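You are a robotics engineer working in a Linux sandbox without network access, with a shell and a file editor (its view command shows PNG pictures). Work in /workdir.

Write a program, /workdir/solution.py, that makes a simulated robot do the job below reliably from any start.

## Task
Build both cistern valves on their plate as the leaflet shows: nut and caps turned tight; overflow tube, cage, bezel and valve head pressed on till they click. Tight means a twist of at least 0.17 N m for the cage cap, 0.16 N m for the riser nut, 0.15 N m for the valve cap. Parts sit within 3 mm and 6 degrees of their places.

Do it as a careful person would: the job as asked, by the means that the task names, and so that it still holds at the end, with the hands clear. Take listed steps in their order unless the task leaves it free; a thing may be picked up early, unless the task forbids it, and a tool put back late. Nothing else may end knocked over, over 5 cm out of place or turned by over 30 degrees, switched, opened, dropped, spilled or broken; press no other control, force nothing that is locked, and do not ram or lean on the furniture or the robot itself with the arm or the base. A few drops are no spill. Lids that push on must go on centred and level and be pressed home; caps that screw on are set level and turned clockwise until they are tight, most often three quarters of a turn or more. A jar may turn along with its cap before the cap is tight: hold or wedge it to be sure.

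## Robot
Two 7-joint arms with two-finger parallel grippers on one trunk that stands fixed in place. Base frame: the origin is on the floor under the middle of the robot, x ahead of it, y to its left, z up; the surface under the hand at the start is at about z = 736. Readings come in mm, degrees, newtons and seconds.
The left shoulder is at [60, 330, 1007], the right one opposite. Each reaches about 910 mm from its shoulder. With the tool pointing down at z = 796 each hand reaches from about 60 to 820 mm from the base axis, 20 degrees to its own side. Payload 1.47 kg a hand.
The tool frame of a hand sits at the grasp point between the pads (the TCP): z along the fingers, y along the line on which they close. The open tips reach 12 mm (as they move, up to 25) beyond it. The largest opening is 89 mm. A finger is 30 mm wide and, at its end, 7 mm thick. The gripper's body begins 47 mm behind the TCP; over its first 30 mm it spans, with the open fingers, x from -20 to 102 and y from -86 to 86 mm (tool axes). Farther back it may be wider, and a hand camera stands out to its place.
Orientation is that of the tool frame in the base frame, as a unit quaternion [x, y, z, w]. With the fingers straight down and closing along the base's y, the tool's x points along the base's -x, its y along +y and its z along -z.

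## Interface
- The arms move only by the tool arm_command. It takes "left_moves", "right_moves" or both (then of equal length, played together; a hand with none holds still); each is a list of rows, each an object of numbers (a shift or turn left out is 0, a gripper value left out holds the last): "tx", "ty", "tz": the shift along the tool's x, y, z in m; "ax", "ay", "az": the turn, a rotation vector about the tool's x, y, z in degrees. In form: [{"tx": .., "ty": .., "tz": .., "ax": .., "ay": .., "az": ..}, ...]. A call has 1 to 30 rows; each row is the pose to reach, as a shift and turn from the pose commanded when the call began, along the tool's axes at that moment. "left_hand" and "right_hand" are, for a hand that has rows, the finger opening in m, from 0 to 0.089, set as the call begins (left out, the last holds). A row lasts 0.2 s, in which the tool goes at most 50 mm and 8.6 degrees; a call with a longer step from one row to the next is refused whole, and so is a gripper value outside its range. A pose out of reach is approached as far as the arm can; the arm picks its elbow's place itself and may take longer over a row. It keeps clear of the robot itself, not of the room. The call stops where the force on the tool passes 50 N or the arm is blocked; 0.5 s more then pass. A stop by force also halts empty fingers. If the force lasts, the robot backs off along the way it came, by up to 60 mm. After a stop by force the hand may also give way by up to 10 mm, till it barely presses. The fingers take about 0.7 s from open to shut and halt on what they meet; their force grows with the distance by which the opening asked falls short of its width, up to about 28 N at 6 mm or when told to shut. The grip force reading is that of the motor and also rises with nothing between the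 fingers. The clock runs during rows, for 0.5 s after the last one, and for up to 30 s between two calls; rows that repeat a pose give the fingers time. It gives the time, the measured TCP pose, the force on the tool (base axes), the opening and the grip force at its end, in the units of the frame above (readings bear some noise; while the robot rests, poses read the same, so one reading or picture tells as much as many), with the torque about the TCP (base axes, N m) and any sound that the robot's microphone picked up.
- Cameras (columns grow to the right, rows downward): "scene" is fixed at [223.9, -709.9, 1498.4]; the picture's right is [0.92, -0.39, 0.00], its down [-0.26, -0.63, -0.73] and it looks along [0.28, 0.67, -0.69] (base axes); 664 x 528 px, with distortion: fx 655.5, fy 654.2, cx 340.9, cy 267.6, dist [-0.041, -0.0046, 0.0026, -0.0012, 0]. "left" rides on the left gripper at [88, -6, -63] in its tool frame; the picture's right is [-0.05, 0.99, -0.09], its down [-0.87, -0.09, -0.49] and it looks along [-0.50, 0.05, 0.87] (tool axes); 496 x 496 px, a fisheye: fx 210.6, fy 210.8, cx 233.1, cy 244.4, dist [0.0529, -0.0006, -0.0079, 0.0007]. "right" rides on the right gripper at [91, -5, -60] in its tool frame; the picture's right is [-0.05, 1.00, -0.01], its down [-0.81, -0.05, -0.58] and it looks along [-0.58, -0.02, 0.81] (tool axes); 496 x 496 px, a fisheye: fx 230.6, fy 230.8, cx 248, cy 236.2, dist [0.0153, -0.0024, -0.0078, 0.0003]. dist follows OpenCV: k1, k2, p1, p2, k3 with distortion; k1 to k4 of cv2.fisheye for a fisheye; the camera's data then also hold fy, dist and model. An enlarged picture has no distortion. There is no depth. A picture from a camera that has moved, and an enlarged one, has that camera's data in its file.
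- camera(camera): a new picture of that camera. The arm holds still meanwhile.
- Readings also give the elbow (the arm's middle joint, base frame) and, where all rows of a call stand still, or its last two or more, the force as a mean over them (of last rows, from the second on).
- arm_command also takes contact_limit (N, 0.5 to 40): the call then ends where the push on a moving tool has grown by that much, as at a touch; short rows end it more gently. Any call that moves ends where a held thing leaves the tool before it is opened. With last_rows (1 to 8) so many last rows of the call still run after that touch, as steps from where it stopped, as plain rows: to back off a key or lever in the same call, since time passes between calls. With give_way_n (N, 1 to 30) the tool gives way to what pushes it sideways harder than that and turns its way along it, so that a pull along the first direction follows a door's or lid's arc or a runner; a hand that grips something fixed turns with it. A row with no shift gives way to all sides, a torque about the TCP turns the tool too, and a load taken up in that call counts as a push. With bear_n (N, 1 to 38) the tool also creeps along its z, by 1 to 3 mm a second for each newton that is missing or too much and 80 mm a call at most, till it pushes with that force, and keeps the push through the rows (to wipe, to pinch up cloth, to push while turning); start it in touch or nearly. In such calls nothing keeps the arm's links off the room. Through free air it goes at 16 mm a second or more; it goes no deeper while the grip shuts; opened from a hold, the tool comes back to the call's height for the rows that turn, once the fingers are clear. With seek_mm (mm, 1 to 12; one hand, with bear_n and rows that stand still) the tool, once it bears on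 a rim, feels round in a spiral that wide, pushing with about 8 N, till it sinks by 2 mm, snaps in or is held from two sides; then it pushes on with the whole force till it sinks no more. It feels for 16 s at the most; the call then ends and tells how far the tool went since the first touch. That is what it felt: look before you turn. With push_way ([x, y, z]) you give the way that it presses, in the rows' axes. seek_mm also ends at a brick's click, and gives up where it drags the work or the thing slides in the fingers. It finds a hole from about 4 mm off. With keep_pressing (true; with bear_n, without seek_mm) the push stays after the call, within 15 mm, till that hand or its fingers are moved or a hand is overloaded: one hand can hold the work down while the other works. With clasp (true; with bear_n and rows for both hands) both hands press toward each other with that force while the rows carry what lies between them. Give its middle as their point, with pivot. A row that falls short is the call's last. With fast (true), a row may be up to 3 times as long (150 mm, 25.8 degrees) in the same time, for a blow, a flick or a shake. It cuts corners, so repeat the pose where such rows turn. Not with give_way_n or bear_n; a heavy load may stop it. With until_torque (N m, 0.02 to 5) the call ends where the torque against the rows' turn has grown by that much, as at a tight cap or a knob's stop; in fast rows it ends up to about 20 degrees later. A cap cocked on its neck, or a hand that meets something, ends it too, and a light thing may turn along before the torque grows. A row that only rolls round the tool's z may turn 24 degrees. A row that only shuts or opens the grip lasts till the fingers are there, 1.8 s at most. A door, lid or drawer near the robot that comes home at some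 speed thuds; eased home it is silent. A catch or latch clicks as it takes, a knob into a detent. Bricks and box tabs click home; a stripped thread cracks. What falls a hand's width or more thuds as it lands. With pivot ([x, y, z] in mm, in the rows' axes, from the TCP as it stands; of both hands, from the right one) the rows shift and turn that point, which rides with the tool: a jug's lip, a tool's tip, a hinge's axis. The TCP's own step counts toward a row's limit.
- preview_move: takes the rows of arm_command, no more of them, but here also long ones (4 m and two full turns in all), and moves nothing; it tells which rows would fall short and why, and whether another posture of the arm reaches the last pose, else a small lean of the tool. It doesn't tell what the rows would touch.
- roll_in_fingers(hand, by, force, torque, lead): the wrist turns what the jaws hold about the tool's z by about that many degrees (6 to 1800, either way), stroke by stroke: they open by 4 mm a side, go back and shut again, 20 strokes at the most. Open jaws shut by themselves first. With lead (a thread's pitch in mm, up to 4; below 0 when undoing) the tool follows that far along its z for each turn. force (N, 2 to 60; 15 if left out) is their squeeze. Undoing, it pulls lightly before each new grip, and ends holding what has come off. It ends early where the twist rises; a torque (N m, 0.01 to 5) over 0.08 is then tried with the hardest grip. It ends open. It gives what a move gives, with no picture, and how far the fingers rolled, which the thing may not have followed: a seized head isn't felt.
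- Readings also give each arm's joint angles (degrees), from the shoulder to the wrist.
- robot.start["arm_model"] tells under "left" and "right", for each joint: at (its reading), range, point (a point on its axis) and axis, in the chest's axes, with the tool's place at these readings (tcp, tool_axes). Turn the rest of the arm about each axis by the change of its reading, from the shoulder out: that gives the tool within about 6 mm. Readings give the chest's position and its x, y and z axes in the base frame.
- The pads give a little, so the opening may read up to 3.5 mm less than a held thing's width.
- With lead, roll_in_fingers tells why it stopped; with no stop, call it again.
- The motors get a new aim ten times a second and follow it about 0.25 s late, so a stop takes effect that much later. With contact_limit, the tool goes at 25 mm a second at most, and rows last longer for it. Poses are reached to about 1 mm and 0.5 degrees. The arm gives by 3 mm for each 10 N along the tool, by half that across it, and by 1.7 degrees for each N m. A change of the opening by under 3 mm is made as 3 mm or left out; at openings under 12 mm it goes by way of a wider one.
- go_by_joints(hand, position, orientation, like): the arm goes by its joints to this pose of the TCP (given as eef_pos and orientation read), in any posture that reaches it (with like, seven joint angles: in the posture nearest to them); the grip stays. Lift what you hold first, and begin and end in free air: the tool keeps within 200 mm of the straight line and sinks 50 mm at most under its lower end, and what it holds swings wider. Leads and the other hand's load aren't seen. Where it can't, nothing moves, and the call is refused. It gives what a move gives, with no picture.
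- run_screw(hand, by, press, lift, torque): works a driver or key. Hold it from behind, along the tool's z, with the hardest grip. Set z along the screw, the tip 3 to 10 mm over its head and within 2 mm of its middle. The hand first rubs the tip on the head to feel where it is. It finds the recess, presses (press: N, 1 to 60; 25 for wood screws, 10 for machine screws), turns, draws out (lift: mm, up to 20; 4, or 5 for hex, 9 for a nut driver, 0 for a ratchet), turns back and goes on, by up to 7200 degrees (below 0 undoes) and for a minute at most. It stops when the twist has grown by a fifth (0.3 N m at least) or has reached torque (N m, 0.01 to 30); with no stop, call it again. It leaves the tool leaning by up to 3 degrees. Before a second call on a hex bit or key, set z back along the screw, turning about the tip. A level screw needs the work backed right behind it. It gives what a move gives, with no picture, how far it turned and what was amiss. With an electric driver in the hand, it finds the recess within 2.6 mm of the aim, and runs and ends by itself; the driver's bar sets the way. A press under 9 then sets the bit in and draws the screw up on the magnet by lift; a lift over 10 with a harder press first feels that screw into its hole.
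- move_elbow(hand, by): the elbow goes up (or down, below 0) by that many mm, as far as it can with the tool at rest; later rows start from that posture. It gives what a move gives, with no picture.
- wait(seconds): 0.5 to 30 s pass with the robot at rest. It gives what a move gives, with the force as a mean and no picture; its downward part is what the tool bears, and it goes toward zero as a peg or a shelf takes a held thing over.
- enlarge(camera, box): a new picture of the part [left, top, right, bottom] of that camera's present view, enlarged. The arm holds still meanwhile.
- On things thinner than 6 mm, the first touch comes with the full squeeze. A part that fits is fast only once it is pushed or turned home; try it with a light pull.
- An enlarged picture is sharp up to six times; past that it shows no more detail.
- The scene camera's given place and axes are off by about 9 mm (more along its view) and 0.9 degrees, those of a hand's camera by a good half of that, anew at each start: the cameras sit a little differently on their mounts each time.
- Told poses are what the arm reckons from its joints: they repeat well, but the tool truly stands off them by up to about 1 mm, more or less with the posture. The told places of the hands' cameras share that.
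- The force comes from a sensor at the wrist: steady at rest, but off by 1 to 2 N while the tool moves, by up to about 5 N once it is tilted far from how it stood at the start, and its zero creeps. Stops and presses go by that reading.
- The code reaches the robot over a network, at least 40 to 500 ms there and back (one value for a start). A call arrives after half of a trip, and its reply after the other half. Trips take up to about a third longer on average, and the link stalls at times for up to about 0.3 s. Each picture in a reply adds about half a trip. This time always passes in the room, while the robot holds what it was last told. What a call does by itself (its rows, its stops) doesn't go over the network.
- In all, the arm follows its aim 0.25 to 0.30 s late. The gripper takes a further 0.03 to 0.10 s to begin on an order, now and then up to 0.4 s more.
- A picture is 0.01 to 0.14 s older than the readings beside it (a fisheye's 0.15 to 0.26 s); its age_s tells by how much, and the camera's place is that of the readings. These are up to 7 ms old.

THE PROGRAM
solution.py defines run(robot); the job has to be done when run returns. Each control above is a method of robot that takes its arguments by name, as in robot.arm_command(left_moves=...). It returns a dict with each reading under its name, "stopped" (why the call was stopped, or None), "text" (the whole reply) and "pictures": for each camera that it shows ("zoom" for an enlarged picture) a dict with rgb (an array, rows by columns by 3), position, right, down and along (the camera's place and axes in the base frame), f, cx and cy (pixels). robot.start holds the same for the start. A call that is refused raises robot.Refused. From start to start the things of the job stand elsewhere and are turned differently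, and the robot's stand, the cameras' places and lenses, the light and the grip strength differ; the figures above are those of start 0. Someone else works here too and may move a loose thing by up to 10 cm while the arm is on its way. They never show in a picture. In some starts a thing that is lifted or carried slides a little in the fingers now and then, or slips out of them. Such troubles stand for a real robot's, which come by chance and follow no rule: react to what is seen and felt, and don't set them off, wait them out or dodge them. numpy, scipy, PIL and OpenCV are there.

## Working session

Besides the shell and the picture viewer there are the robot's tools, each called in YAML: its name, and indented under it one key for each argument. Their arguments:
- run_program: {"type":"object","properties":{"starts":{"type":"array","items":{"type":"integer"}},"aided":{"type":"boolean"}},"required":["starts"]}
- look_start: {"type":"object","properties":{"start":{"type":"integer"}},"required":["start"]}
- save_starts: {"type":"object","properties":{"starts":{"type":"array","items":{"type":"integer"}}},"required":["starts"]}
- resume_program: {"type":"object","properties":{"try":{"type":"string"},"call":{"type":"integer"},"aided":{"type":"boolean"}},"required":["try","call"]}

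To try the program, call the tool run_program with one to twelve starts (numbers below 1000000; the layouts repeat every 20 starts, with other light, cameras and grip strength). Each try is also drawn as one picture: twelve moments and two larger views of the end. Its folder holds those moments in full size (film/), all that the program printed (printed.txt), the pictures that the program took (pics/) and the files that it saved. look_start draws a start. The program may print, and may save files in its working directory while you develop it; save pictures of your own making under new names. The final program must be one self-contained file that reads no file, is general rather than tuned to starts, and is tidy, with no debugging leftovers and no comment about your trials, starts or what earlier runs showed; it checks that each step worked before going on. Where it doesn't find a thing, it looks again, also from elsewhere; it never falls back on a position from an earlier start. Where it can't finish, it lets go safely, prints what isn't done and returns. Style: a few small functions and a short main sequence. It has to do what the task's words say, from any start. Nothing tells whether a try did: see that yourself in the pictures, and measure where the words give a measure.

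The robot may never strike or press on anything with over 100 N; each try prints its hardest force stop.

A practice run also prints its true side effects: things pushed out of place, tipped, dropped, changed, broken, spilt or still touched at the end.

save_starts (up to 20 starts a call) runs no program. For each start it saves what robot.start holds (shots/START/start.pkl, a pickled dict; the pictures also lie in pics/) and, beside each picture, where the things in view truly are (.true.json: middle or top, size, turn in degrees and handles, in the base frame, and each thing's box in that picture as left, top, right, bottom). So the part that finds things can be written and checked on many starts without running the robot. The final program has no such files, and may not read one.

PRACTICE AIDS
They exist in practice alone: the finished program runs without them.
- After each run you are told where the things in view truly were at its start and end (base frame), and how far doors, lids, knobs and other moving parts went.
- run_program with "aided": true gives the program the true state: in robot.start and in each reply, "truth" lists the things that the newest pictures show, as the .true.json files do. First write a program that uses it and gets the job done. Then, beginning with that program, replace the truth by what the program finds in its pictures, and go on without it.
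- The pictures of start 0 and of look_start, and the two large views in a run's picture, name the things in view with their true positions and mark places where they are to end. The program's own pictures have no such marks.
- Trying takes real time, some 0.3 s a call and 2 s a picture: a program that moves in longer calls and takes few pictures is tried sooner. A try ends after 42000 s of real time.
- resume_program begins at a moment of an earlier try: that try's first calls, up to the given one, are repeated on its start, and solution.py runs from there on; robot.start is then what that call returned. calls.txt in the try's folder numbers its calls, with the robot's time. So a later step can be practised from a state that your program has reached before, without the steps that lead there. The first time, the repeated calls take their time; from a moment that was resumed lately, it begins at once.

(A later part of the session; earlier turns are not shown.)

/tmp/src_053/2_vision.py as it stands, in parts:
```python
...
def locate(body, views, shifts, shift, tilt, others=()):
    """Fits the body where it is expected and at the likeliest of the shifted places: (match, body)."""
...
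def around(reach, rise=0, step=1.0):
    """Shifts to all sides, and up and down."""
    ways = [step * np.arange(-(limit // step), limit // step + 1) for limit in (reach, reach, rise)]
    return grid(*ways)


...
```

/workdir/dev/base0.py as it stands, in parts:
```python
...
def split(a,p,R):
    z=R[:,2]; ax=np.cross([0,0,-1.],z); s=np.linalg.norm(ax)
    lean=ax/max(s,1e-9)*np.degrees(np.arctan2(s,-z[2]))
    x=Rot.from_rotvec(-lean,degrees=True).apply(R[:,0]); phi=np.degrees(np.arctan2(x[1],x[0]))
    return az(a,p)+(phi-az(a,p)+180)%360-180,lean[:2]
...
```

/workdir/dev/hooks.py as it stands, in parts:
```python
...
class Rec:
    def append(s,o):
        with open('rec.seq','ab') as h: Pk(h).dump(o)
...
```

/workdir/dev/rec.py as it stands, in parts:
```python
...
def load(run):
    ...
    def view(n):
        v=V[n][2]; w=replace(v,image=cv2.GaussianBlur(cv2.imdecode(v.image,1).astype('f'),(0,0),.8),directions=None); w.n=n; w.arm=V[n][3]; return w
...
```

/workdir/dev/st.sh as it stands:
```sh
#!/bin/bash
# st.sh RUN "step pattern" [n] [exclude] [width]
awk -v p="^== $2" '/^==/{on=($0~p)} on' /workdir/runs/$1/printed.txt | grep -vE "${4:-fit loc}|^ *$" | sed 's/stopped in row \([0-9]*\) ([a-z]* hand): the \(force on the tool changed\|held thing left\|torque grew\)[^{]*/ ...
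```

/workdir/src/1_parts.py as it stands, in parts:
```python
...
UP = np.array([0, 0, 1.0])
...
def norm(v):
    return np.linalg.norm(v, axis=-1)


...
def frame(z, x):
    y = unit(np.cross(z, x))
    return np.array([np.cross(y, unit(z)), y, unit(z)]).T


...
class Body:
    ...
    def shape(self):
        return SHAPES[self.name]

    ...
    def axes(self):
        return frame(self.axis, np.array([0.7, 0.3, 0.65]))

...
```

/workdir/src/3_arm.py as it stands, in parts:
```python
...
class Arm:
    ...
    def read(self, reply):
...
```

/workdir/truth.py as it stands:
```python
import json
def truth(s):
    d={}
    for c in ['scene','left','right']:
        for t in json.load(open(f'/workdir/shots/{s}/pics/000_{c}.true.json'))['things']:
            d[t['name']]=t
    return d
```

```bash
cd /workdir && dev/st.sh 060_start36 "riser nut" 30; echo ------; dev/st.sh 060_start25 "riser nut" 60; echo -----; dev/st.sh 060_start39 "valve cage" 20; echo -----; dev/st.sh 060_start24 "centre button" 50
```

```text
== riser nut at call 500 808s
 grip right [396.77 22.39 778.42] [-0. 0. 3.7] w 42.5 22
 measure riser nut right 0.86 col 0.4 [1.08 -0.19 2.01]
 #509 828s arm_ r {'contact_limit': 3} 11 [398.0 21.4 756.6] F [0.5 0.7 1.2] M [-0.09 0.03 0.0] w 65.0 0.3 row9 force on the tool changed 
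 press #511 [2. 753.6] 758.8:5(1) 758.8:1(1) drift [-0.1 -0.2]
 TOUCH riser nut right -0.81 table -0.09
 #513 834s arm_ r {'right_hand': 0.0} 1 [397.1 21.6 777.3] F [0.4 0.2 0.7] M [-0.04 0.06 -0.01] w 42.2 28.1 
 close riser nut 42.5 -0.3
 LOAD riser nut right 0.86 [-0.56 0.44 -0.07]
 held [0.51 -0.54 40.61] [0.19 0.09] []
 measure riser pipe right 0.82 [0.08 -0.34 -1.25]
 LOAD riser nut right 0.85 [-0.08 -0.19 0.13]
 held [0.32 -0.63 40.49] [0.2 0.13] []
 lower #540 [29.5 115.2 93.9 13.] 118.1<0.9> 117.1<0.2> 117.1<0.2> 115.8<0.4> 114.6<1.1> 113.3<0.4> 112.2<0.7> 112.4<0.3> 97.0<0.7> 96.2<0.9> 95.1<0.8> 94.4<0.7> 92.9<0.7> 92.1<0.5> 91.1<0.3> 90.0<0.4> 30.3<0.3> end [-0.17 0.18]
 put_on riser nut [-0.27 -0.31 30.3] low 29.5 rise 115.2
 after 0.71 col 0.6 [0.22 0.14 12.67] right riser nut
At the riser nut: no way to turn the riser nut.
 after 0.71 col 0.6 [0.22 0.15 12.58] right riser nut
 after 0.71 col 0.5 [0.26 0.14 12.62] right riser nut
At the riser nut: no way to turn the riser nut.
 after 0.71 col 0.6 [0.22 0.15 12.59] right riser nut
 after 0.70 col 0.5 [0.2 0.16 12.56] right riser nut
At the riser nut: no way to turn the riser nut.
 after 0.70 col 0.5 [0.18 0.18 12.54] right riser nut
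 after 0.70 col 0.6 [0.19 0.19 12.55] right riser nut
At the riser nut: no way to turn the riser nut.
 after 0.71 col 0.6 [0.22 0.15 12.58] right riser nut
 after 0.70 col 0.5 [0.28 0.14 12.62] right riser nut
At the riser nut: no way to turn the riser nut.
 after 0.70 col 0.4 [0.27 0.14 12.6] right riser nut
------
== riser nut at call 482 764s
 grip left [338.82 124.43 780.74] [0. 0. -3.6] w 42.1 22
 measure riser nut left 0.71 col 1.0 [-0.7 -0.51 -0.38]
 #491 784s arm_ l {'contact_limit': 3} 11 [339.0 125.5 764.0] F [-0.4 1.1 0.9] M [-0.16 -0.06 0.0] w 64.5 0.1 row9 force on the tool changed 
 press #493 [2. 753.72] 758.9:6(3) 759.0:2(1) drift [0.1 0.]
 TOUCH riser nut left -0.73 table -0.08
 #495 789s arm_ l {'left_hand': 0.0} 1 [339.4 124.8 783.9] F [-0.6 1.1 0.6] M [-0.17 -0.08 -0.01] w 42.5 27.9 
 close riser nut 42.1 0.4
 LOAD riser nut left 0.83 [0.04 -0.01 -0.21]
 held [-0.68 0.04 40.14] [-0.14 -0.45] []
 measure riser pipe left 0.72 [-1.74 1.68 -0.64]
 LOAD riser nut left 0.85 [0.25 0.18 0.22]
 held [-0.52 0.31 39.92] [-0.09 -0.43] []
 lower #522 [29. 114.16 93.05 13.] 116.3<0.3> 115.5<0.2> 115.5<0.3> 114.3<0.3> 113.2<0.2> 112.1<0.2> 110.7<0.9> 110.0<0.5> 95.3<0.7> 94.6<1.3> 93.4<0.5> 92.5<0.8> 91.6<0.6> 91.6<0.5> 90.6<0.8> 89.3<0.8> 28.7<0.5> end [0.32 0.15]
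 put_on riser nut [0.14 -0.36 28.71] low 29.0 rise 114.2
 after 0.74 col 0.3 [0.13 0.32 16.11] left riser nut
 strokes right [13.68 37.59 138.04] 180
 24:0.06(2,4) 48:0.09(3,4) 72:0.05(1,7) 96:0.04(4,8) 120:-0.01(2,7) 144:0.01(3,11) 168:-0.01(1,7) 180:0.01(2,6)
 24:0.10(2,5) 48:0.10(2,5) 72:0.06(0,6) 96:0.10(1,7) 120:0.05(1,7) 144:0.05(2,10) 168:-0.03(4,7) 180:0.01(1,8)
 24:0.06(1,4) 48:0.05(1,6) 72:0.02(3,7) 96:0.06(0,7) 120:0.03(2,10) 144:0.02(2,7) 168:0.00(2,6) 180:-0.01(1,9)
 24:0.03(1,3) 48:0.05(2,8) 72:0.03(0,7) 96:0.05(0,7) 120:0.02(2,8) 144:0.02(3,7) 168:-0.03(1,7) 180:-0.01(2,7)
 24:0.08(3,5) 48:0.10(2,4) 72:0.12(0,6) 74:0.12(3,9) 76:0.09(1,6) 100:0.08(2,8) 124:0.06(1,8) 148:0.06(4,8) 172:0.04(4,8) 180:0.02(1,8)
 24:0.07(2,5) 48:0.09(1,4) 72:0.12(1,7) 74:0.07(1,6) 98:0.13(1,9) 100:0.09(2,9) 124:0.11(1,8) 148:0.10(2,7) 172:0.01(4,8) 180:0.04(1,8)
 24:0.09(1,5) 48:0.12(1,4) 50:0.08(2,8) 74:0.12(3,7) 76:0.12(2,7) 78:0.14(1,7) 80:0.11(1,8) 82:0.13(1,9) 84:0.14(0,9) 86:0.11(2,5) 110:0.09(2,9) 134:0.13(3,9) 136:0.14(2,8) 138:0.13(2,7) 140:0.11(2,10) 164:0.08(3,6) 180:0.06(2,9)
 24:0.02(1,4) 48:0.10(2,4) 72:0.11(2,8) 74:0.10(1,8) 98:0.11(4,8) 122:0.12(2,8) 124:0.10(1,8) 148:0.11(0,7) 150:0.11(2,8) 174:0.11(1,8) 180:0.09(2,6)
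 24:0.06(3,4) 48:0.08(1,6) 72:0.13(0,6) 74:0.11(2,5) 98:0.13(0,8) 100:0.16(1,8) 102:0.16(1,8) 104:0.15(1,9) 106:0.19(1,6) 108:0.19(3,6) 110:0.19(1,8) 112:0.19(1,8) 114:0.19(3,8) 116:0.19(1,9) 118:0.20(0,9) 120:0.24(1,8) 122:0.20(1
 24:0.05(2,5) 48:0.12(5,3) 50:0.08(4,8) 74:0.10(2,6) 98:0.14(1,10) 100:0.14(3,9) 102:0.12(2,6) 104:0.12(0,9) 106:0.14(1,9) 108:0.11(0,6) 110:0.11(1,8) 112:0.14(1,9) 114:0.14(0,9) 116:0.12(1,7) 118:0.14(2,10) 120:0.12(3,6) 122:0.12
 24:0.01(1,3) 48:0.07(3,4) 72:0.09(1,8) 96:0.12(1,7) 98:0.12(1,7) 100:0.10(1,7) 124:0.10(1,11) 148:0.05(2,7) 172:0.10(2,8) 180:0.08(2,7)
 24:0.05(2,3) 48:0.12(4,5) 50:0.09(0,8) 74:0.13(4,7) 76:0.12(0,8) 78:0.18(1,9) 80:0.12(1,8) 82:0.15(1,9) 84:0.14(3,6) 86:0.14(1,8) 88:0.11(1,7) 90:0.14(1,9) 92:0.12(2,10) 94:0.12(4,6) 96:0.13(2,9) 98:0.14(2,6) 100:0.16(2,10) 102:0
 24:0.08(2,5) 48:0.09(3,7) 72:0.07(5,5) 96:0.13(4,6) 98:0.13(2,9) 100:0.09(2,7) 124:0.17(3,9) 126:0.12(1,7) 128:0.12(1,7) 130:0.13(3,10) 132:0.17(1,7) 134:0.15(1,7) 136:0.17(2,10) 138:0.16(3,7) 140:0.15(2,10) 142:0.11(3,6) 144:0.1
 24:0.10(2,4) 48:0.10(3,5) 72:0.13(3,7) 74:0.13(0,7) 76:0.12(0,7) 78:0.14(1,8) 80:0.16(0,10) 82:0.09(0,7) 106:0.09(1,6) 130:0.10(3,11) 154:0.13(1,7) 156:0.14(2,6) 158:0.13(3,8) 160:0.16(1,9) 162:0.12(1,6) 164:0.19(3,10) 166:0.14(2
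 24:0.05(2,5) 48:0.09(4,3) 72:0.07(2,6) #946 1426s arm_ r {'until_torque': np.float64(0.13)} 3 [502.5 -149.7 792.7] F [0.4 -0.1 0.9] M [0.02 0.05 0.03] w 41.5 26.3 row3 torque grew 
 96:0.09(1,1) 98:0.33(1,3) 100:0.34(2,8) 102:0.38(2,8)
 after 0.25 col 0.5 [-0.09 0.03 0.14] right riser nut
At the riser nut: the riser nut is not on its valve.
 after 0.31 col 0.4 [-0.55 0.27 6.43] right riser nut
 #959 untwist right [33.7 -4.6 -2.2 96.5 -0.2 88.1 0.4] None
stock 13 level 739.1 scale 1.077 diaphragm [370. -519. 747.]; full flush float [376. -247. 748.]; fill float [461. -251. 761.]; valve cap [371. -390. 749.]; valve head [485. -335. 755.]; float stop [395. -303. 746.]; centre button
 grip right [450.59 -5.83 792.04] [-1.45 -33.76 137.89] w 42.1 22
 measure riser nut right 0.30 col 2.2 [7. -8.81 7.]
At the riser nut: the riser nut is not where it was.
stock 12 level 739.1 scale 1.077 diaphragm [370. -519. 747.]; full flush float [376. -247. 748.]; fill float [461. -251. 761.]; valve cap [371. -390. 749.]; valve head [485. -335. 755.]; float stop [395. -303. 746.]; centre button
stock 12 level 739.1 scale 1.077 diaphragm [370. -519. 747.]; full flush float [376. -247. 748.]; fill float [461. -251. 761.]; valve cap [371. -390. 749.]; valve head [485. -335. 755.]; float stop [395. -303. 746.]; centre button
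stock 12 level 739.1 scale 1.077 diaphragm [370. -519. 747.]; full flush float [376. -247. 748.]; fill float [461. -251. 761.]; valve cap [371. -390. 749.]; valve head [485. -335. 755.]; float stop [395. -303. 746.]; centre button
stock 13 level 739.1 scale 1.077 diaphragm [370. -519. 747.]; full flush float [376. -247. 748.]; fill float [461. -251. 761.]; valve cap [371. -390. 749.]; valve head [485. -335. 755.]; float stop [395. -303. 746.]; centre button
 grip left [660.91 96.25 769.35] [22.98 -19.28 71.26] w 42.1 22
 measure riser nut left 0.34 col 0.4 [-7.84 0.23 -0.4]
At the riser nut: the riser nut is not where it was.
stock 12 level 739.1 scale 1.077 diaphragm [370. -519. 747.]; full flush float [376. -247. 748.]; fill float [461. -251. 761.]; valve cap [371. -390. 749.]; valve head [485. -335. 755.]; float stop [395. -303. 746.]; centre button
stock 12 level 739.1 scale 1.077 diaphragm [370. -519. 747.]; full flush float [376. -247. 748.]; fill float [461. -251. 761.]; valve cap [371. -390. 749.]; valve head [485. -335. 755.]; float stop [395. -303. 746.]; centre button
stock 12 level 739.1 scale 1.077 diaphragm [370. -519. 747.]; full flush float [376. -247. 748.]; fill float [461. -251. 761.]; valve cap [371. -390. 749.]; valve head [485. -335. 755.]; float stop [395. -303. 746.]; centre button
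stock 12 level 739.1 scale 1.077 diaphragm [370. -519. 747.]; full flush float [376. -247. 748.]; fill float [461. -251. 761.]; valve cap [371. -390. 749.]; valve head [485. -335. 755.]; float stop [395. -303. 746.]; centre button
At the riser nut: the riser nut is nowhere to be seen.
 after 0.55 col 0.4 [-1.31 0.71 6.54] right riser nut
 after 0.54 col 0.4 [-1.5 0.69 5.78] right riser nut
 strokes right [13.68 37.59 138.04] 180
 #1160 1830s arm_ r {'until_torque': 0.13} 3 [522.1 -143.1 797.7] F [-1.0 -1.4 1.2] M [0.2 0.03 -0.35] w 42.5 27.3 row2 torque grew 
 1:-0.23(1,1) 3:0.29(1,2) 5:0.29(2,5) 7:0.33(1,7) 9:0.46(1,6)
 after 0.26 col 0.5 [-0.02 0.29 0.52] right riser nut
At the riser nut: the riser nut is not on its valve.
-----
== valve cage at call 936 1519s
 grip left [261.77 524.88 777.53] [1.96 -51.19 -16.77] w 48.1 22
At the valve cage: row 13 steps farther than a row can; nothing moved.
stock 8 level 740.4 scale 0.962 diaphragm [396. 470. 748.]; valve head [603. 464. 755.]; valve cap [470. 508. 749.]; cage cap [613. 358. 753.]; button bezel [647. -175. 755.]; ring button [419. -150. 752.]; centre button [329. -15
 grip left [259.02 524.66 777.33] [1.56 -51.1 -17.52] w 48.1 22
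At the valve cage: row 10 steps farther than a row can; nothing moved.
stock 8 level 740.4 scale 0.962 diaphragm [396. 470. 748.]; valve head [603. 464. 755.]; valve cap [470. 508. 749.]; cage cap [613. 358. 753.]; button bezel [647. -175. 755.]; ring button [419. -150. 752.]; centre button [329. -15
 grip left [258.47 524.94 776.29] [2.24 -51.09 -16.89] w 48.1 22
At the valve cage: row 10 steps farther than a row can; nothing moved.
stock 8 level 740.4 scale 0.962 diaphragm [396. 470. 748.]; valve head [603. 464. 755.]; valve cap [470. 508. 749.]; cage cap [613. 358. 753.]; button bezel [647. -175. 755.]; ring button [419. -150. 752.]; centre button [329. -15
 grip left [258.6 525.12 776.25] [2.06 -51.15 -17.13] w 48.1 22
At the valve cage: row 10 steps farther than a row can; nothing moved.
stock 8 level 740.4 scale 0.962 diaphragm [396. 470. 748.]; valve head [603. 464. 755.]; valve cap [470. 508. 749.]; cage cap [613. 358. 753.]; button bezel [647. -175. 755.]; ring button [419. -150. 752.]; centre button [329. -15
 grip left [258.55 524.94 776.5] [2.09 -51.11 -17.05] w 48.1 22
At the valve cage: row 10 steps farther than a row can; nothing moved.
stock 8 level 740.4 scale 0.962 diaphragm [396. 470. 748.]; valve head [603. 464. 755.]; valve cap [470. 508. 749.]; cage cap [613. 358. 753.]; button bezel [647. -175. 755.]; ring button [419. -150. 752.]; centre button [329. -15
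 grip left [258.23 525.05 776.4] [2.08 -50.96 -17.05] w 48.1 22
At the valve cage: row 10 steps farther than a row can; nothing moved.
stock 8 level 740.4 scale 0.962 diaphragm [396. 470. 748.]; valve head [603. 464. 755.]; valve cap [470. 508. 749.]; cage cap [613. 358. 753.]; button bezel [647. -175. 755.]; ring button [419. -150. 752.]; centre button [329. -15
 grip left [258.4 525.1 776.21] [2.1 -51.13 -17.1] w 48.1 22
-----
== centre button at call 1674 2176s
 grip left [412.32 53.86 785.27] [0. -0. -111.91] w 20.8 22
 measure centre button left 0.65 col 0.3 [0.71 3.98 -1.37]
 #1683 2219s arm_ l {'left_hand': 0.0} 1 [408.7 52.6 790.1] F [-0.7 -0.2 0.1] M [0.05 -0.11 0.01] w 20.5 28.2 
 close centre button 20.8 -0.3
 LOAD centre button left 0.69 [0.08 -0.58 0.17]
 held [-0.22 0.03 45.26] [-0.08 0.03] [([-1.8 -0.7 -7.0] 0)]
 measure ring button left 0.59 [0.83 -0.73 -0.84]
 LOAD centre button left 0.72 [0.42 0.08 -0.05]
 held [-0.17 0.45 45.32] [-0.11 -0.12] [([0.2 -0.4 -6.6] 0)]
 #1698 2237s arm_ l {'contact_limit': 3} 1 [490.3 97.9 965.0] F [-0.7 -0.2 0.6] M [0.06 -0.07 0.01] w 20.5 27.8 row1 force on the tool changed 
 lower #1698 [3. 22.52 22.52 0.] 25.2<0.2> 24.0<0.8> 22.9<0.5> 22.7<0.8>2(1) 22.7<0.9>1(0) end [-0.02 0.83]
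 press #1701 [6. 956.2] 959.1:4(1) 959.2:8(2) 959.1:0(1) drift [1.2 0.6]
 #1704 2243s arm_ l {'contact_limit': 2} 7 [492.6 97.0 964.8] F [-0.6 -0.4 0.4] M [0.06 -0.07 0.01] w 20.5 27.8 row5 force on the tool changed 
 press #1707 [6. 956.2] 959.0:4(2) 958.9:8(2) 959.0:0(1) drift [0.2 0.1]
 #1710 2250s arm_ l {'contact_limit': 2} 6 [488.6 99.8 964.9] F [-0.8 -0.6 0.2] M [0.08 -0.11 0.01] w 20.5 27.8 row6 force on the tool changed 
 press #1713 [6. 956.2] 959.2:4(2) 959.2:8(2) 959.3:0(1) drift [0.9 -0.8]
 #1716 2256s arm_ l {'contact_limit': 2} 6 [491.6 98.1 965.0] F [-0.6 -0.6 0.2] M [0.08 -0.1 0.01] w 20.5 28.1 row4 force on the tool changed 
 press #1719 [6. 956.2] 959.2:4(2) 959.1:8(3) 959.2:0(1) drift [0.8 -0.4]
 #1722 2263s arm_ l {'contact_limit': 2} 7 [489.8 96.9 965.0] F [-0.5 -0.4 0.2] M [0.05 -0.07 0.01] w 20.5 27.6 row5 force on the tool changed 
 press #1725 [6. 956.2] 959.2:4(2) 959.1:7(1) 959.3:0(1) drift [-0.3 -0.7]
 #1728 2269s arm_ l {'contact_limit': 2} 6 [490.1 99.0 965.1] F [-0.7 -0.4 0.4] M [0.07 -0.1 0.01] w 20.5 27.6 row5 force on the tool changed 
 press #1731 [6. 956.2] 959.2:4(2) 959.2:8(2) 959.3:0(1) drift [0.3 0.]
 #1734 2275s arm_ l {'contact_limit': 2} 7 [490.0 95.7 965.0] F [-0.4 -0.5 0.6] M [0.06 -0.09 0.01] w 20.5 27.9 row5 force on the tool changed 
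 press #1737 [6. 956.2] 959.2:4(2) 959.1:8(2) 959.2:0(1) drift [0.1 0.3]
 #1740 2282s arm_ l {'contact_limit': 2} 6 [493.4 97.2 965.1] F [-0.6 -0.5 0.8] M [0.06 -0.1 0.01] w 20.5 28.5 row5 force on the tool changed 
 press #1743 [6. 956.2] 959.3:4(2) 959.2:8(2) 959.3:0(1) drift [-0.4 0.4]
 #1746 2289s arm_ l {'contact_limit': 2} 6 [487.0 100.2 964.9] F [-0.7 -0.6 0.1] M [0.09 -0.1 0.01] w 20.5 28.2 row5 force on the tool changed 
 press #1749 [6. 956.2] 959.0:4(1) 959.0:8(2) 959.1:0(1) drift [0.9 -0.6]
 #1752 2296s arm_ l {'contact_limit': 2} 6 [493.5 98.9 964.2] F [-0.9 -0.2 -0.2] M [0.07 -0.08 0.02] w 20.5 27.9 row5 force on the tool changed 
 press #1754 [6. 956.2] 956.5:0(1) 956.6:-0(1) drift [0.3 0.3]
 seek True [493.8 99.2 956.6]
 lower #1757 [3. 22.52 22.52 0.] 19.0<0.1> 17.8<0.3> 3.2<0.2>0(1) end [0.09 0.17]
 put_on centre button [2.71 0.27 3.22] low 3.0 rise 22.5
 after 0.28 col 0.3 [0.32 0.27 -1.08] left centre button
At the centre button: the centre button is not on its valve.
 after 0.28 col 0.3 [0.33 0.29 -1.05] left centre button
stock 0 level 740.1 scale 0.988 
stock 0 level 740.1 scale 0.988 
stock 1 level 740.1 scale 0.988 centre button [281. 748. 750.]
 grip left [293.02 752.11 771.26] [-11. 29.3 -40.13] w 20.8 22
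 measure centre button left 0.15 col 4.4 [5.19 33.18 0.17]
At the centre button: the centre button is not where it was.
stock 1 level 740.1 scale 0.988 centre button [615. 272. 749.]
At the centre button: no way to take the centre button.
stock 1 level 740.1 scale 0.988 centre button [614. 271. 751.]
At the centre button: no way to take the centre button.
stock 1 level 740.1 scale 0.988 centre button [615. 271. 750.]
At the centre button: no way to take the centre button.
stock 1 level 740.1 scale 0.988 centre button [614. 271. 751.]
```

```bash
cd /workdir && cat dev/rec.py; grep -n "fit loc" runs/060_start25/printed.txt | grep "riser nut" | head -20; grep -n "fit loc" runs/060_start24/printed.txt | grep "button" | tail -20
```

```text
# usage: python dev/rec.py RUN first last [size] [cols]
exec(open('/workdir/dev/off0.py').read())
exec(open('/workdir/dev/hooks.py').read())
def load(run):
    f=glob.glob(f'/workdir/runs/{run}/rec.*')[0]; V={}; R=[]
    if f.endswith('pkl'): R=undump(f)
    else:
        h=open(f,'rb')
        while h.peek(1): R.append(Unpk(h).load())
    for r in R:
        if r[0]=='view': V[r[1]]=r
    def view(n):
        v=V[n][2]; w=replace(v,image=cv2.GaussianBlur(cv2.imdecode(v.image,1).astype('f'),(0,0),.8),directions=None); w.n=n; w.arm=V[n][3]; return w
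    return R,view
if __name__=='__main__' and len(sys.argv)>3:
    R,view=load(sys.argv[1]); a,b=int(sys.argv[2]),int(sys.argv[3]); size=int(sys.argv[4]) if len(sys.argv)>4 else 300
    best={}
    for r in R:
        if r[0]=='fit':
            for n in r[1]:
                k=(n,r[2].name)
                if a<=n<=b and (k not in best or r[3][0]>best[k][3][0]+.04): best[k]=r
    ims=[show(view(n),[r[3][1]],size=size,others=(r[4][2] if len(r[4])>2 else ()),text=f'{n} {nm} {r[3][0]:.2f}') for (n,nm),r in sorted(best.items())]
    cv2.imwrite('/tmp/r.png',tile(ims,int(sys.argv[5]) if len(sys.argv)>5 else 4))
198:  fit loc [488, 485] 0.71 riser nut [338.94 125.29 739.79] ax[-0.  0.] s1.077 [ 0.12  0.86 -0.38]
205:  fit loc [497] 0.83 riser nut [338.31 124.9  769.75] ax[-0.04  0.15] s1.077 [-0.04 -0.02 -0.21]
210:  fit loc [504] 0.85 riser nut [ 507.34 -138.28  895.27] ax[-0.14 -0.22] s1.077 [-0.05 -0.31  0.22]
215:  fit loc [525] 0.74 riser nut [ 510.61 -137.31  776.97] ax[ 0.35 -0.43] s1.077 [ 0.13  0.32 16.11]
218:  fit loc [532] 0.53 riser nut [ 508.29 -138.33  777.05] ax[-0.  0.] s1.077 [-2.19 -0.71  0.08]
235:  fit loc [955] 0.25 riser nut [ 510.39 -137.6   761.  ] ax[-0.1  -0.02] s1.077 [-0.09  0.03  0.14]
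238:  fit loc [956] 0.31 riser nut [ 509.93 -137.36  767.3 ] ax[-0.01  0.97] s1.077 [-0.55  0.27  6.43]
243:  fit loc [982, 979] 0.28 riser nut [482.87  -0.12 779.24] ax[-1.    0.05 -0.06] s1.077 [6.95 6.79 6.05]
244:  fit loc [982, 979] 0.26 riser nut [480.1  -12.91 778.36] ax[-1.    0.04  0.02] s1.077 [ 4.15 -6.    6.03]
245:  fit loc [982, 979] 0.30 riser nut [484.73   0.09 780.18] ax[-0.99  0.04 -0.13] s1.077 [8.89 6.99 6.15]
246:  fit loc [982, 979] 0.23 riser nut [480.11  -8.73 777.65] ax[-1.    0.04  0.06] s1.077 [ 4.19 -1.82  6.17]
247:  fit loc [982, 979] 0.29 riser nut [484.72   2.54 781.15] ax[-0.98  0.04 -0.19] s1.077 [9.03 9.44 6.27]
248:  fit loc [982, 979] 0.26 riser nut [451.68   2.9  779.14] ax[ 1.   -0.03 -0.07] s1.077 [0.13 8.78 5.95]
249:  fit loc [982, 979] 0.28 riser nut [456.8  -11.98 778.19] ax[ 1.   -0.04  0.02] s1.077 [ 5.28 -6.1   5.86]
250:  fit loc [982, 979] 0.27 riser nut [454.68   3.25 777.94] ax[ 0.99 -0.04 -0.12] s1.077 [3.04 9.13 3.91]
251:  fit loc [982, 979] 0.29 riser nut [457.72 -12.01 777.61] ax[ 1.   -0.04  0.06] s1.077 [ 6.17 -6.13  6.13]
252:  fit loc [982, 979] 0.25 riser nut [453.02   1.89 778.94] ax[ 0.98 -0.03 -0.21] s1.077 [1.24 7.78 4.06]
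260:  fit loc [1067, 1064] 0.34 riser nut [670.52 119.82 763.1 ] ax[ 0. -0. -1.] s1.077 [-5.35  5.74 -0.4 ]
261:  fit loc [1067, 1064] 0.28 riser nut [675.92 114.23 737.93] ax[-0.  0.] s1.077 [ 0.06  0.16 -1.13]
269:  fit loc [1140] 0.55 riser nut [ 509.17 -136.91  767.4 ] ax[ 1.49 -0.03] s1.077 [-1.31  0.71  6.54]
576:  fit loc [1650] 0.79 ring button [598.85 376.67 769.54] ax[0.14 0.27] s0.988 [ 0.1  -0.25 -0.01]
579:  fit loc [1656, 1653] 0.77 button bezel [491.38  98.76 878.87] ax[-0.  0.] s0.988 [-0.1  -0.11 -0.43]
581:  fit loc [1657] 0.85 ring button [491.73  99.05 927.62] ax[-0.11  0.16] s0.988 [-0.26 -0.29 -0.32]
586:  fit loc [1674] 0.82 ring button [491.56  99.12 891.41] ax[ 0.28 -0.03] s0.988 [ 0.18  0.36 -0.6 ]
591:  fit loc [1680, 1677] 0.65 centre button [408.42  52.79 738.87] ax[-0. -0.] s0.988 [-3.9  -1.07 -1.37]
595:  fit loc [1685] 0.69 centre button [409.23  53.27 769.03] ax[-0.14 -0.11] s0.988 [0.49 0.32 0.17]
598:  fit loc [1691, 1688] 0.59 ring button [490.31  98.49 891.16] ax[0. 0.] s0.988 [-1.07 -0.27 -0.84]
600:  fit loc [1692] 0.72 centre button [491.2   98.51 934.38] ax[-0.01  0.27] s0.988 [-0.17 -0.39 -0.05]
627:  fit loc [1760] 0.28 centre button [490.63  98.76 890.08] ax[0.08 0.25] s0.988 [ 0.32  0.27 -1.08]
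630:  fit loc [1761] 0.28 centre button [490.63  98.78 890.11] ax[0.1  0.26] s0.988 [ 0.33  0.29 -1.05]
636:  fit loc [1823, 1820] 0.11 centre button [278.02 734.94 752.95] ax[ 0.93  0.36 -0.03] s0.988 [ 8.98 -8.09  2.21]
637:  fit loc [1823, 1820] 0.11 centre button [276.99 734.94 751.08] ax[0.94 0.35 0.04] s0.988 [ 7.95 -8.09  1.24]
638:  fit loc [1823, 1820] 0.12 centre button [278.1  735.11 754.42] ax[ 0.93  0.36 -0.08] s0.988 [ 9.01 -7.94  2.77]
639:  fit loc [1823, 1820] 0.14 centre button [273.97 738.42 745.09] ax[0.94 0.33 0.11] s0.988 [ 4.85 -4.64 -3.85]
640:  fit loc [1823, 1820] 0.12 centre button [275.31 735.06 755.1 ] ax[ 0.92  0.36 -0.15] s0.988 [ 6.12 -8.03  2.56]
641:  fit loc [1823, 1820] 0.11 centre button [302.27 744.24 752.66] ax[-0.94 -0.35 -0.01] s0.988 [ 8.97 -8.06  1.92]
642:  fit loc [1823, 1820] 0.12 centre button [302.18 744.1  751.92] ax[-0.94 -0.34  0.06] s0.988 [ 8.89 -8.2   2.08]
643:  fit loc [1823, 1820] 0.15 centre button [302.22 748.22 750.91] ax[-0.93 -0.35 -0.1 ] s0.988 [ 8.97 -4.06 -0.74]
644:  fit loc [1823, 1820] 0.12 centre button [300.33 744.08 751.01] ax[-0.93 -0.35  0.12] s0.988 [ 7.11 -8.19  2.08]
645:  fit loc [1823, 1820] 0.15 centre button [300.31 748.08 748.36] ax[-0.92 -0.35 -0.17] s0.988 [ 7.17 -4.16 -4.18]
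```

```bash
cd /workdir && python dev/rec.py 060_start25 950 957 400 4 && cp /tmp/r.png /tmp/r1.png && python dev/rec.py 060_start24 1688 1762 330 5 && python -c "
import cv2,numpy as np
a=cv2.imread('/tmp/r1.png');b=cv2.imread('/tmp/r.png');w=max(a.shape[1],b.shape[1])
p=lambda i:np.pad(i,((0,0),(0,w-i.shape[1]),(0,0)))
cv2.imwrite('/tmp/r.png',np.vstack([p(a),p(b)]))"
```

```text
(no output)
```

View /tmp/r.png

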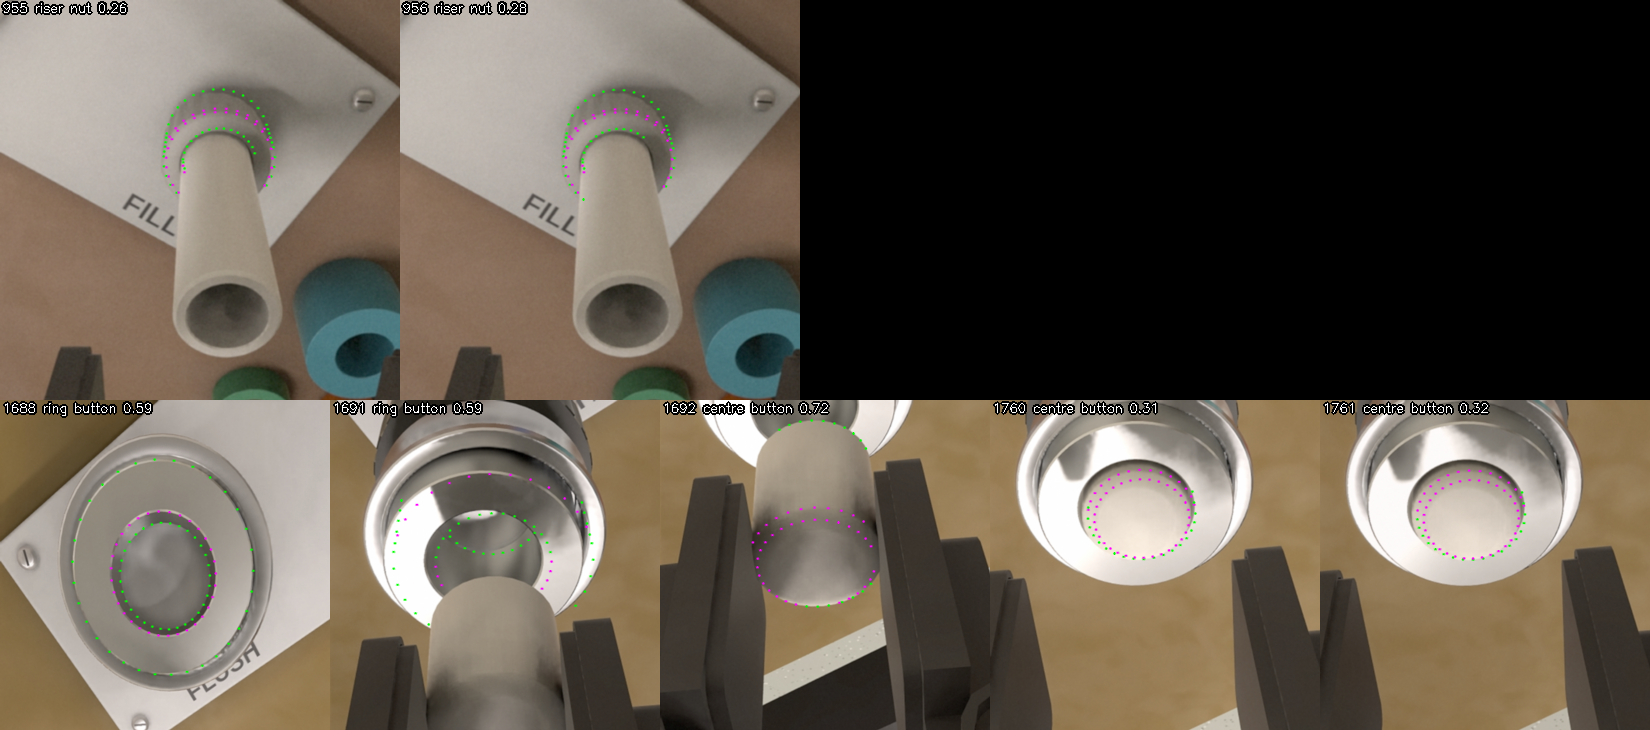

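```bash
cd /workdir && cat > /tmp/a.py <<'E'
import re,glob,collections,numpy as np
D=collections.defaultdict(list)
for f in sorted(glob.glob('runs/05[4-9]_*/printed.txt')+glob.glob('runs/060_*/printed.txt')):
    for l in open(f):
        m=re.match(r' after (\S+) col (\S+) \[(.*)\] (\w+) (.*)',l)
        if m: D[m[5]].append((float(m[1]),float(m[2]),float(m[3].split()[2]),f[5:16]))
for k,v in D.items():
    v.sort()
    print('%-17s n%3d med %.2f'%(k,len(v),np.median([x[0] for x in v])),' '.join('%.2f/%.0f/%.0f'%x[:3] for x in v[:9]),'| colmax',sorted(x[1] for x in v)[-3:])
E
python /tmp/a.py; grep -h "^cal\|resid" runs/060_start2[45]/printed.txt; cat dev/off0.py
```

```text
cone washer       n 47 med 0.75 0.45/0/36 0.48/0/34 0.55/8/-5 0.57/6/-4 0.58/8/-5 0.59/7/-4 0.61/7/-4 0.62/6/-4 0.62/6/-4 | colmax [7.2, 7.8, 8.4]
outlet seal       n 34 med 0.77 0.28/3/4 0.29/3/6 0.30/3/6 0.37/3/7 0.38/3/7 0.39/3/7 0.58/1/-2 0.65/1/-0 0.67/1/-1 | colmax [2.8, 2.8, 2.8]
grit filter       n 28 med 0.73 0.65/2/-1 0.67/1/-1 0.68/2/-1 0.70/1/-0 0.70/1/-1 0.70/2/-1 0.71/1/-1 0.71/2/-1 0.72/0/-1 | colmax [1.7, 1.9, 2.2]
overflow tube     n 28 med 0.78 0.37/1/1 0.47/1/1 0.49/0/2 0.71/0/1 0.72/0/-0 0.72/0/0 0.73/0/-1 0.73/0/0 0.74/0/-1 | colmax [0.5, 0.7, 0.8]
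riser pipe        n 28 med 0.80 0.69/1/1 0.73/1/0 0.74/1/0 0.74/1/1 0.75/0/0 0.76/1/-0 0.77/0/0 0.77/1/0 0.78/0/-0 | colmax [0.9, 1.0, 1.1]
half flush float  n 28 med 0.79 0.71/1/-1 0.74/1/0 0.76/1/-1 0.76/1/-1 0.76/1/-1 0.77/0/-0 0.77/1/-1 0.77/1/-1 0.78/0/-0 | colmax [1.0, 1.1, 1.1]
riser nut         n 72 med 0.68 0.25/0/0 0.25/0/0 0.26/0/1 0.31/0/6 0.54/0/6 0.55/0/3 0.55/0/7 0.57/0/3 0.58/0/1 | colmax [0.6, 0.6, 0.7]
float spacer      n 26 med 0.82 0.78/2/-0 0.79/1/0 0.80/0/-0 0.80/0/-0 0.80/0/-1 0.80/2/-0 0.81/0/-0 0.81/0/-1 0.81/1/0 | colmax [1.5, 1.5, 1.5]
float stop        n 26 med 0.74 0.60/0/-0 0.60/0/1 0.69/1/1 0.70/1/1 0.71/0/1 0.71/0/1 0.71/1/-0 0.71/1/-0 0.72/1/-1 | colmax [1.5, 1.7, 1.9]
full flush float  n 26 med 0.81 0.75/1/0 0.77/1/-1 0.79/1/-0 0.79/1/-1 0.80/1/-1 0.81/0/-1 0.81/0/-1 0.81/0/-1 0.81/0/-1 | colmax [0.9, 0.9, 1.1]
fill float        n 26 med 0.79 0.73/0/-1 0.73/0/-0 0.74/0/-0 0.74/0/-1 0.75/0/-1 0.75/0/-1 0.76/0/2 0.77/0/-0 0.77/0/-1 | colmax [0.9, 0.9, 1.0]
valve cage        n 30 med 0.53 0.16/0/-1 0.17/0/-1 0.20/0/-0 0.21/1/0 0.22/0/0 0.32/1/2 0.33/1/2 0.33/1/2 0.36/1/2 | colmax [1.2, 1.2, 1.2]
valve head        n 21 med 0.72 0.65/1/0 0.66/0/1 0.69/0/1 0.70/0/1 0.70/1/0 0.70/1/1 0.71/0/1 0.71/1/0 0.72/0/1 | colmax [0.9, 1.0, 1.0]
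cage cap          n 50 med 0.83 0.77/0/-0 0.78/0/-1 0.78/0/0 0.79/0/0 0.79/0/-1 0.79/0/-1 0.79/0/-0 0.80/0/0 0.81/0/0 | colmax [0.7, 0.7, 0.9]
diaphragm         n 22 med 0.77 0.46/1/7 0.74/1/-1 0.75/0/-1 0.75/0/-0 0.75/1/-0 0.75/1/1 0.75/1/1 0.76/0/1 0.76/1/0 | colmax [1.0, 1.3, 1.4]
button bezel      n 21 med 0.80 0.76/0/0 0.77/0/1 0.78/0/-1 0.78/0/-1 0.78/0/0 0.78/0/-1 0.79/0/-1 0.79/1/1 0.80/0/-1 | colmax [0.5, 0.6, 0.6]
valve cap         n 42 med 0.78 0.45/0/3 0.75/0/4 0.76/0/1 0.76/0/1 0.76/0/1 0.76/0/1 0.76/1/1 0.77/0/1 0.77/0/2 | colmax [1.0, 1.0, 1.2]
ring button       n 21 med 0.79 0.77/1/-0 0.78/1/-1 0.78/1/-1 0.78/2/-0 0.78/2/-0 0.78/2/0 0.78/2/0 0.78/2/-1 0.79/1/-0 | colmax [1.6, 1.6, 1.6]
centre button     n 21 med 0.57 0.28/0/-1 0.28/0/-1 0.42/0/-0 0.46/0/-0 0.48/0/0 0.49/0/-1 0.50/0/-0 0.50/0/0 0.50/0/-1 | colmax [0.5, 0.5, 0.5]
  resid 0.6966256768910082
cal left [ 3.53  3.97  0.51 -0.14 -0.49 -0.02] outlet [491.49  98.34 751.2 ] ax[0. 0.] s0.986
  resid 0.3105240113325243
cal right [ 6.35 -1.05 11.    0.29 -0.14 -0.09] outlet [491.    99.76 751.2 ] ax[0. 0.] s0.988
  resid 0.3057363619205049
cal left [-1.06  0.63 -3.01 -0.13  0.02 -0.03] outlet [515.74  -2.87 751.2 ] ax[0. 0.] s1.077
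  resid 0.48401277989165115
cal right [-6.07 -1.68  7.11  0.62 -0.28  0.56] outlet [513.4   -2.91 751.2 ] ax[0. 0.] s1.077
# offline: load the old survey data as Views
import sys,glob,pickle; sys.path.insert(0,'/workdir')
for f in sorted(glob.glob('/workdir/src/[0-9]_*.py')): exec(compile(open(f).read(),f,'exec'))
from truth import truth
import time
def old_views(s,level=740):
    o=pickle.load(open(glob.glob(f'/workdir/runs/0[01][09]_start{s}/survey.pkl')[0],'rb'))
    for d in o[:-1]:
        h=Hand(d['tp'],d['tR'],88.)
        yield mosaic([View(cv2.GaussianBlur(p['rgb'].astype('f'),(0,0),.8),np.array(p['position']),camera_axes(p),p['f'],np.array([p['cx'],p['cy']])-.5,h) for p in d['tiles']],level)
def old_case(s):
    z,sc,res=pickle.load(open('/workdir/dev/oldcal.pkl','rb'))[s]
    V=list(old_views(s))
    for i,v in enumerate(V):
        x=res[i//4]; v.eye=v.eye+x[:3]; v.axes=turn(x[3:])@v.axes; v.hand=v.hand.moved(x[:3])
    return z,sc,V
sys.path.insert(0,'/workdir/dev'); from view import tile
import warnings; warnings.simplefilter('ignore')
np.set_printoptions(precision=2,suppress=True,linewidth=200)
def show(v,bodies,at=None,rad=None,size=300,others=(),text=''):
    """crop of the view with outlines"""
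    if at is None: c=np.array(v.image.shape[1::-1])/2-.5; h=c.max()
    else: c=v.project(at); h=rad*v.focal/((at-v.eye)@v.axes[:,2])
    k=size/2/h; M=np.array([[k,0,size/2-k*c[0]],[0,k,size/2-k*c[1]]])
    im=cv2.warpAffine(np.nan_to_num(v.image),M,(size,size),flags=cv2.INTER_CUBIC)
    im=np.ascontiguousarray((255*(np.clip(im,0,255)/255)**.7).astype('u1')[...,::-1])
    for b in bodies:
        P,T,w=v.outline(b,others,32)
        for u,r in zip(v.project(P)@M[:,:2].T+M[:,2],w): cv2.circle(im,tuple((u*16).astype(int)),10,(0,255,0) if r==1 else (255,0,255),-1,cv2.LINE_AA,4)
    cv2.putText(im,text,(2,12),0,.42,(0,0,0),3); cv2.putText(im,text,(2,12),0,.42,(255,255,255),1)
    return im
```

```bash
cd /workdir && cat > dev/two.py <<'E'
import sys
A=sys.argv[1:]; sys.argv=sys.argv[:1]
exec(open('/workdir/dev/rec.py').read())
for run in sorted(sum((glob.glob(f'/workdir/runs/{a}*') for a in A),[])):
    run=run.split('/')[-1]; R,view=load(run); out=[]
    for r in R:
        if r[0]=='locate' and len(r[1])==2 and len(r[4])==4:
            m,b=r[3]; o=[]
            for n in r[1]:
                v=view(n); v0=view(r[1][0]); right=frame(UP,v0.axes[:,0])
                mm,bb=locate(b,[v],around(3,0,.5),(1,1,0),0,r[4][3])
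                o.append((mm,((bb.foot-b.foot)@right)[:2]))
            d=o[0][1]-o[1][1]
            out.append('%s %.1f'%(b.name.split()[-1],d[0])+(' [%d hover %.2f (%.1f,%.1f) both %.2f]'%(r[1][0],o[0][0],*o[0][1],m) if norm(o[0][1])>.7 else ''))
    print(run,'; '.join(out))
E
python dev/two.py 060
```

```text
060_start12 inlet 0.0; inlet -0.1; inlet -0.0; outlet -0.2 [318 hover 0.17 (-0.2,-1.4) both 0.80]; inlet 0.2; seal 0.1; inlet -0.1; tube -0.1; pipe 0.1; tube -0.1; pipe 0.0; tube 0.0; pipe -0.0; seat -0.3; pipe -0.1; cage 0.2; head -0.6; cap -0.2; head -0.3; bezel -0.4; button -0.1
060_start24 inlet -0.0; inlet 0.1; outlet -0.5; inlet 0.2; seal -0.3; inlet 0.2; tube -0.1; pipe 0.0; tube -0.2; pipe -0.3; tube -0.1; pipe -0.1; seat 0.5; pipe 0.1; cage 0.2; head -0.4; cap 0.2; head -0.4; bezel 0.4; button -1.9 [1691 hover 0.76 (-1.9,0.6) both 0.59]
060_start25 inlet 0.2; outlet -0.0; inlet 0.1; seal 0.0; inlet 0.0; tube 0.2; pipe 0.1
060_start27 inlet 0.3; outlet -0.4; inlet -0.0; seal 0.3; inlet 0.0; tube -0.2 [455 hover 0.74 (-0.1,-1.0) both 0.62]; pipe -0.0; tube 0.1; pipe 0.0; tube -0.1; pipe 0.1; seat 0.2; pipe -0.2; cage -0.0; head -0.2; cap 0.4; head -0.1; bezel 0.0; button -0.2
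060_start31 inlet -0.1; outlet 0.1; inlet -0.0; seal 0.1; inlet -0.0; tube 0.2; pipe -0.1; tube 0.1; pipe 0.1; tube -0.1; pipe 0.0; seat 0.0; pipe -0.1; cage -0.1; head -0.1; cap -0.2; head -0.1; bezel -0.2; button 0.2
060_start35 inlet -0.1; outlet -0.1; inlet 0.2; seal -0.1; inlet 0.1; tube 0.0; pipe 0.2; tube 0.0; pipe -0.1; tube -0.1; pipe 0.0; seat -0.2; pipe -0.2; cage -0.2; head 0.1; cap 0.2; head -0.2; bezel -0.0; button -0.1
060_start36 inlet -0.1; outlet -0.1; inlet 0.0; seal -0.1; inlet -0.0; tube -0.1; pipe -0.0
060_start39 inlet 0.2; outlet 0.0; inlet 0.1; seal -0.0; inlet -0.0; tube 0.2; pipe 0.1; tube 0.0; pipe 0.0; tube -0.1; pipe 0.0
```

```bash
cd /workdir && cat > /tmp/a.py <<'E'
exec(open('/workdir/dev/rec.py').read())
R,view=load('060_start24')
for r in R:
    if r[0]=='view' and 1650<r[1]<1762:
        print(r[1],r[3],r[2].eye,[(x['name'],x['centre'],x.get('tilt')) for x in r[4] if x['name'] in('ring button','button bezel','centre button','valve cage')])
E
python /tmp/a.py; sed -n '1686,1693p' runs/060_start24/calls.txt | cut -c1-250; grep "held" runs/060_start24/printed.txt | tail -4
```

```text
1653 left [ 487.33   97.74 1035.86] [('ring button', [415.0, 137.0, 945.0], 0), ('centre button', [410.0, 54.0, 759.0], 0), ('valve cage', [491.0, 100.0, 823.0], 0), ('button bezel', [491.0, 100.0, 899.0], 0)]
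1656 left [ 562.99   59.74 1035.93] [('ring button', [492.0, 100.0, 946.0], 0), ('centre button', [410.0, 54.0, 759.0], 0), ('valve cage', [491.0, 100.0, 823.0], 0), ('button bezel', [491.0, 100.0, 899.0], 0)]
1657 left [ 562.99   59.64 1036.03] [('ring button', [492.0, 100.0, 946.0], 0), ('centre button', [410.0, 54.0, 759.0], 0), ('valve cage', [491.0, 100.0, 823.0], 0), ('button bezel', [491.0, 100.0, 899.0], 0)]
1674 left [ 562.29   59.44 1036.13] [('ring button', [491.0, 100.0, 909.0], 0), ('centre button', [410.0, 54.0, 759.0], 0), ('valve cage', [491.0, 100.0, 823.0], 0), ('button bezel', [491.0, 100.0, 899.0], 0)]
1677 left [ 414.09   58.73 1035.83] [('ring button', [491.0, 100.0, 909.0], 0), ('centre button', [410.0, 54.0, 759.0], 0), ('valve cage', [491.0, 100.0, 823.0], 0), ('button bezel', [491.0, 100.0, 899.0], 0)]
1680 left [338.92  16.88 883.65] [('ring button', [491.0, 100.0, 909.0], 0), ('centre button', [410.0, 54.0, 759.0], 0), ('valve cage', [491.0, 100.0, 823.0], 0), ('button bezel', [491.0, 100.0, 899.0], 0)]
1685 left [335.06  16.47 880.67] [('ring button', [491.0, 100.0, 909.0], 0), ('centre button', [411.0, 54.0, 789.0], 0), ('valve cage', [491.0, 100.0, 823.0], 0), ('button bezel', [491.0, 100.0, 899.0], 0)]
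1688 left [ 487.46   97.79 1046.46] [('ring button', [491.0, 100.0, 909.0], 0), ('centre button', [419.0, 145.0, 955.0], 1), ('valve cage', [491.0, 100.0, 823.0], 0), ('button bezel', [491.0, 100.0, 899.0], 0)]
1691 left [ 560.06   52.84 1046.57] [('ring button', [491.0, 100.0, 909.0], 0), ('centre button', [491.0, 99.0, 954.0], 0), ('valve cage', [491.0, 100.0, 823.0], 0), ('button bezel', [491.0, 100.0, 899.0], 0)]
1692 left [ 560.06   52.84 1046.67] [('ring button', [491.0, 100.0, 909.0], 0), ('centre button', [491.0, 99.0, 954.0], 0), ('valve cage', [491.0, 100.0, 823.0], 0), ('button bezel', [491.0, 100.0, 899.0], 0)]
1760 left [ 563.1    52.69 1041.49] [('ring button', [492.0, 100.0, 909.0], 0), ('centre button', [492.0, 100.0, 911.0], 0), ('valve cage', [491.0, 100.0, 823.0], 0), ('button bezel', [491.0, 100.0, 899.0], 0)]
1761 left [ 563.1    52.69 1041.39] [('ring button', [492.0, 100.0, 909.0], 0), ('centre button', [492.0, 100.0, 911.0], 0), ('valve cage', [491.0, 100.0, 823.0], 0), ('button bezel', [491.0, 100.0, 899.0], 0)]
1686 2225.9 s arm_command
1687 2227.1 s arm_command
1688 2227.2 s enlarge
1689 2229.1 s arm_command
1690 2230.3 s arm_command
1691 2230.4 s enlarge
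1692 2230.8 s enlarge
1693 2232.2 s arm_command
  held [-0.01  0.24 40.85] [ 0.4  -0.02] [([-0.1, -1.3, -6.2], 0)] q [-39.6, 30.2, 38.1, 110.1, -24.8, 48.0, 61.6]
  held [-0.12  0.61 41.17] [ 0.3  -0.08] [([-0.3, -0.9, -7.1], 0)] q [-43.2, 11.2, 75.6, 111.9, -12.0, 65.3, 11.9]
  held [-0.22  0.03 45.26] [-0.08  0.03] [([-1.8, -0.7, -7.0], 0)] q [-36.6, 39.1, 78.8, 129.4, -50.2, 54.1, -75.7]
  held [-0.17  0.45 45.32] [-0.11 -0.12] [([0.2, -0.4, -6.6], 0)] q [-79.8, -11.8, 103.0, 109.9, 12.5, 67.8, -11.2]
```

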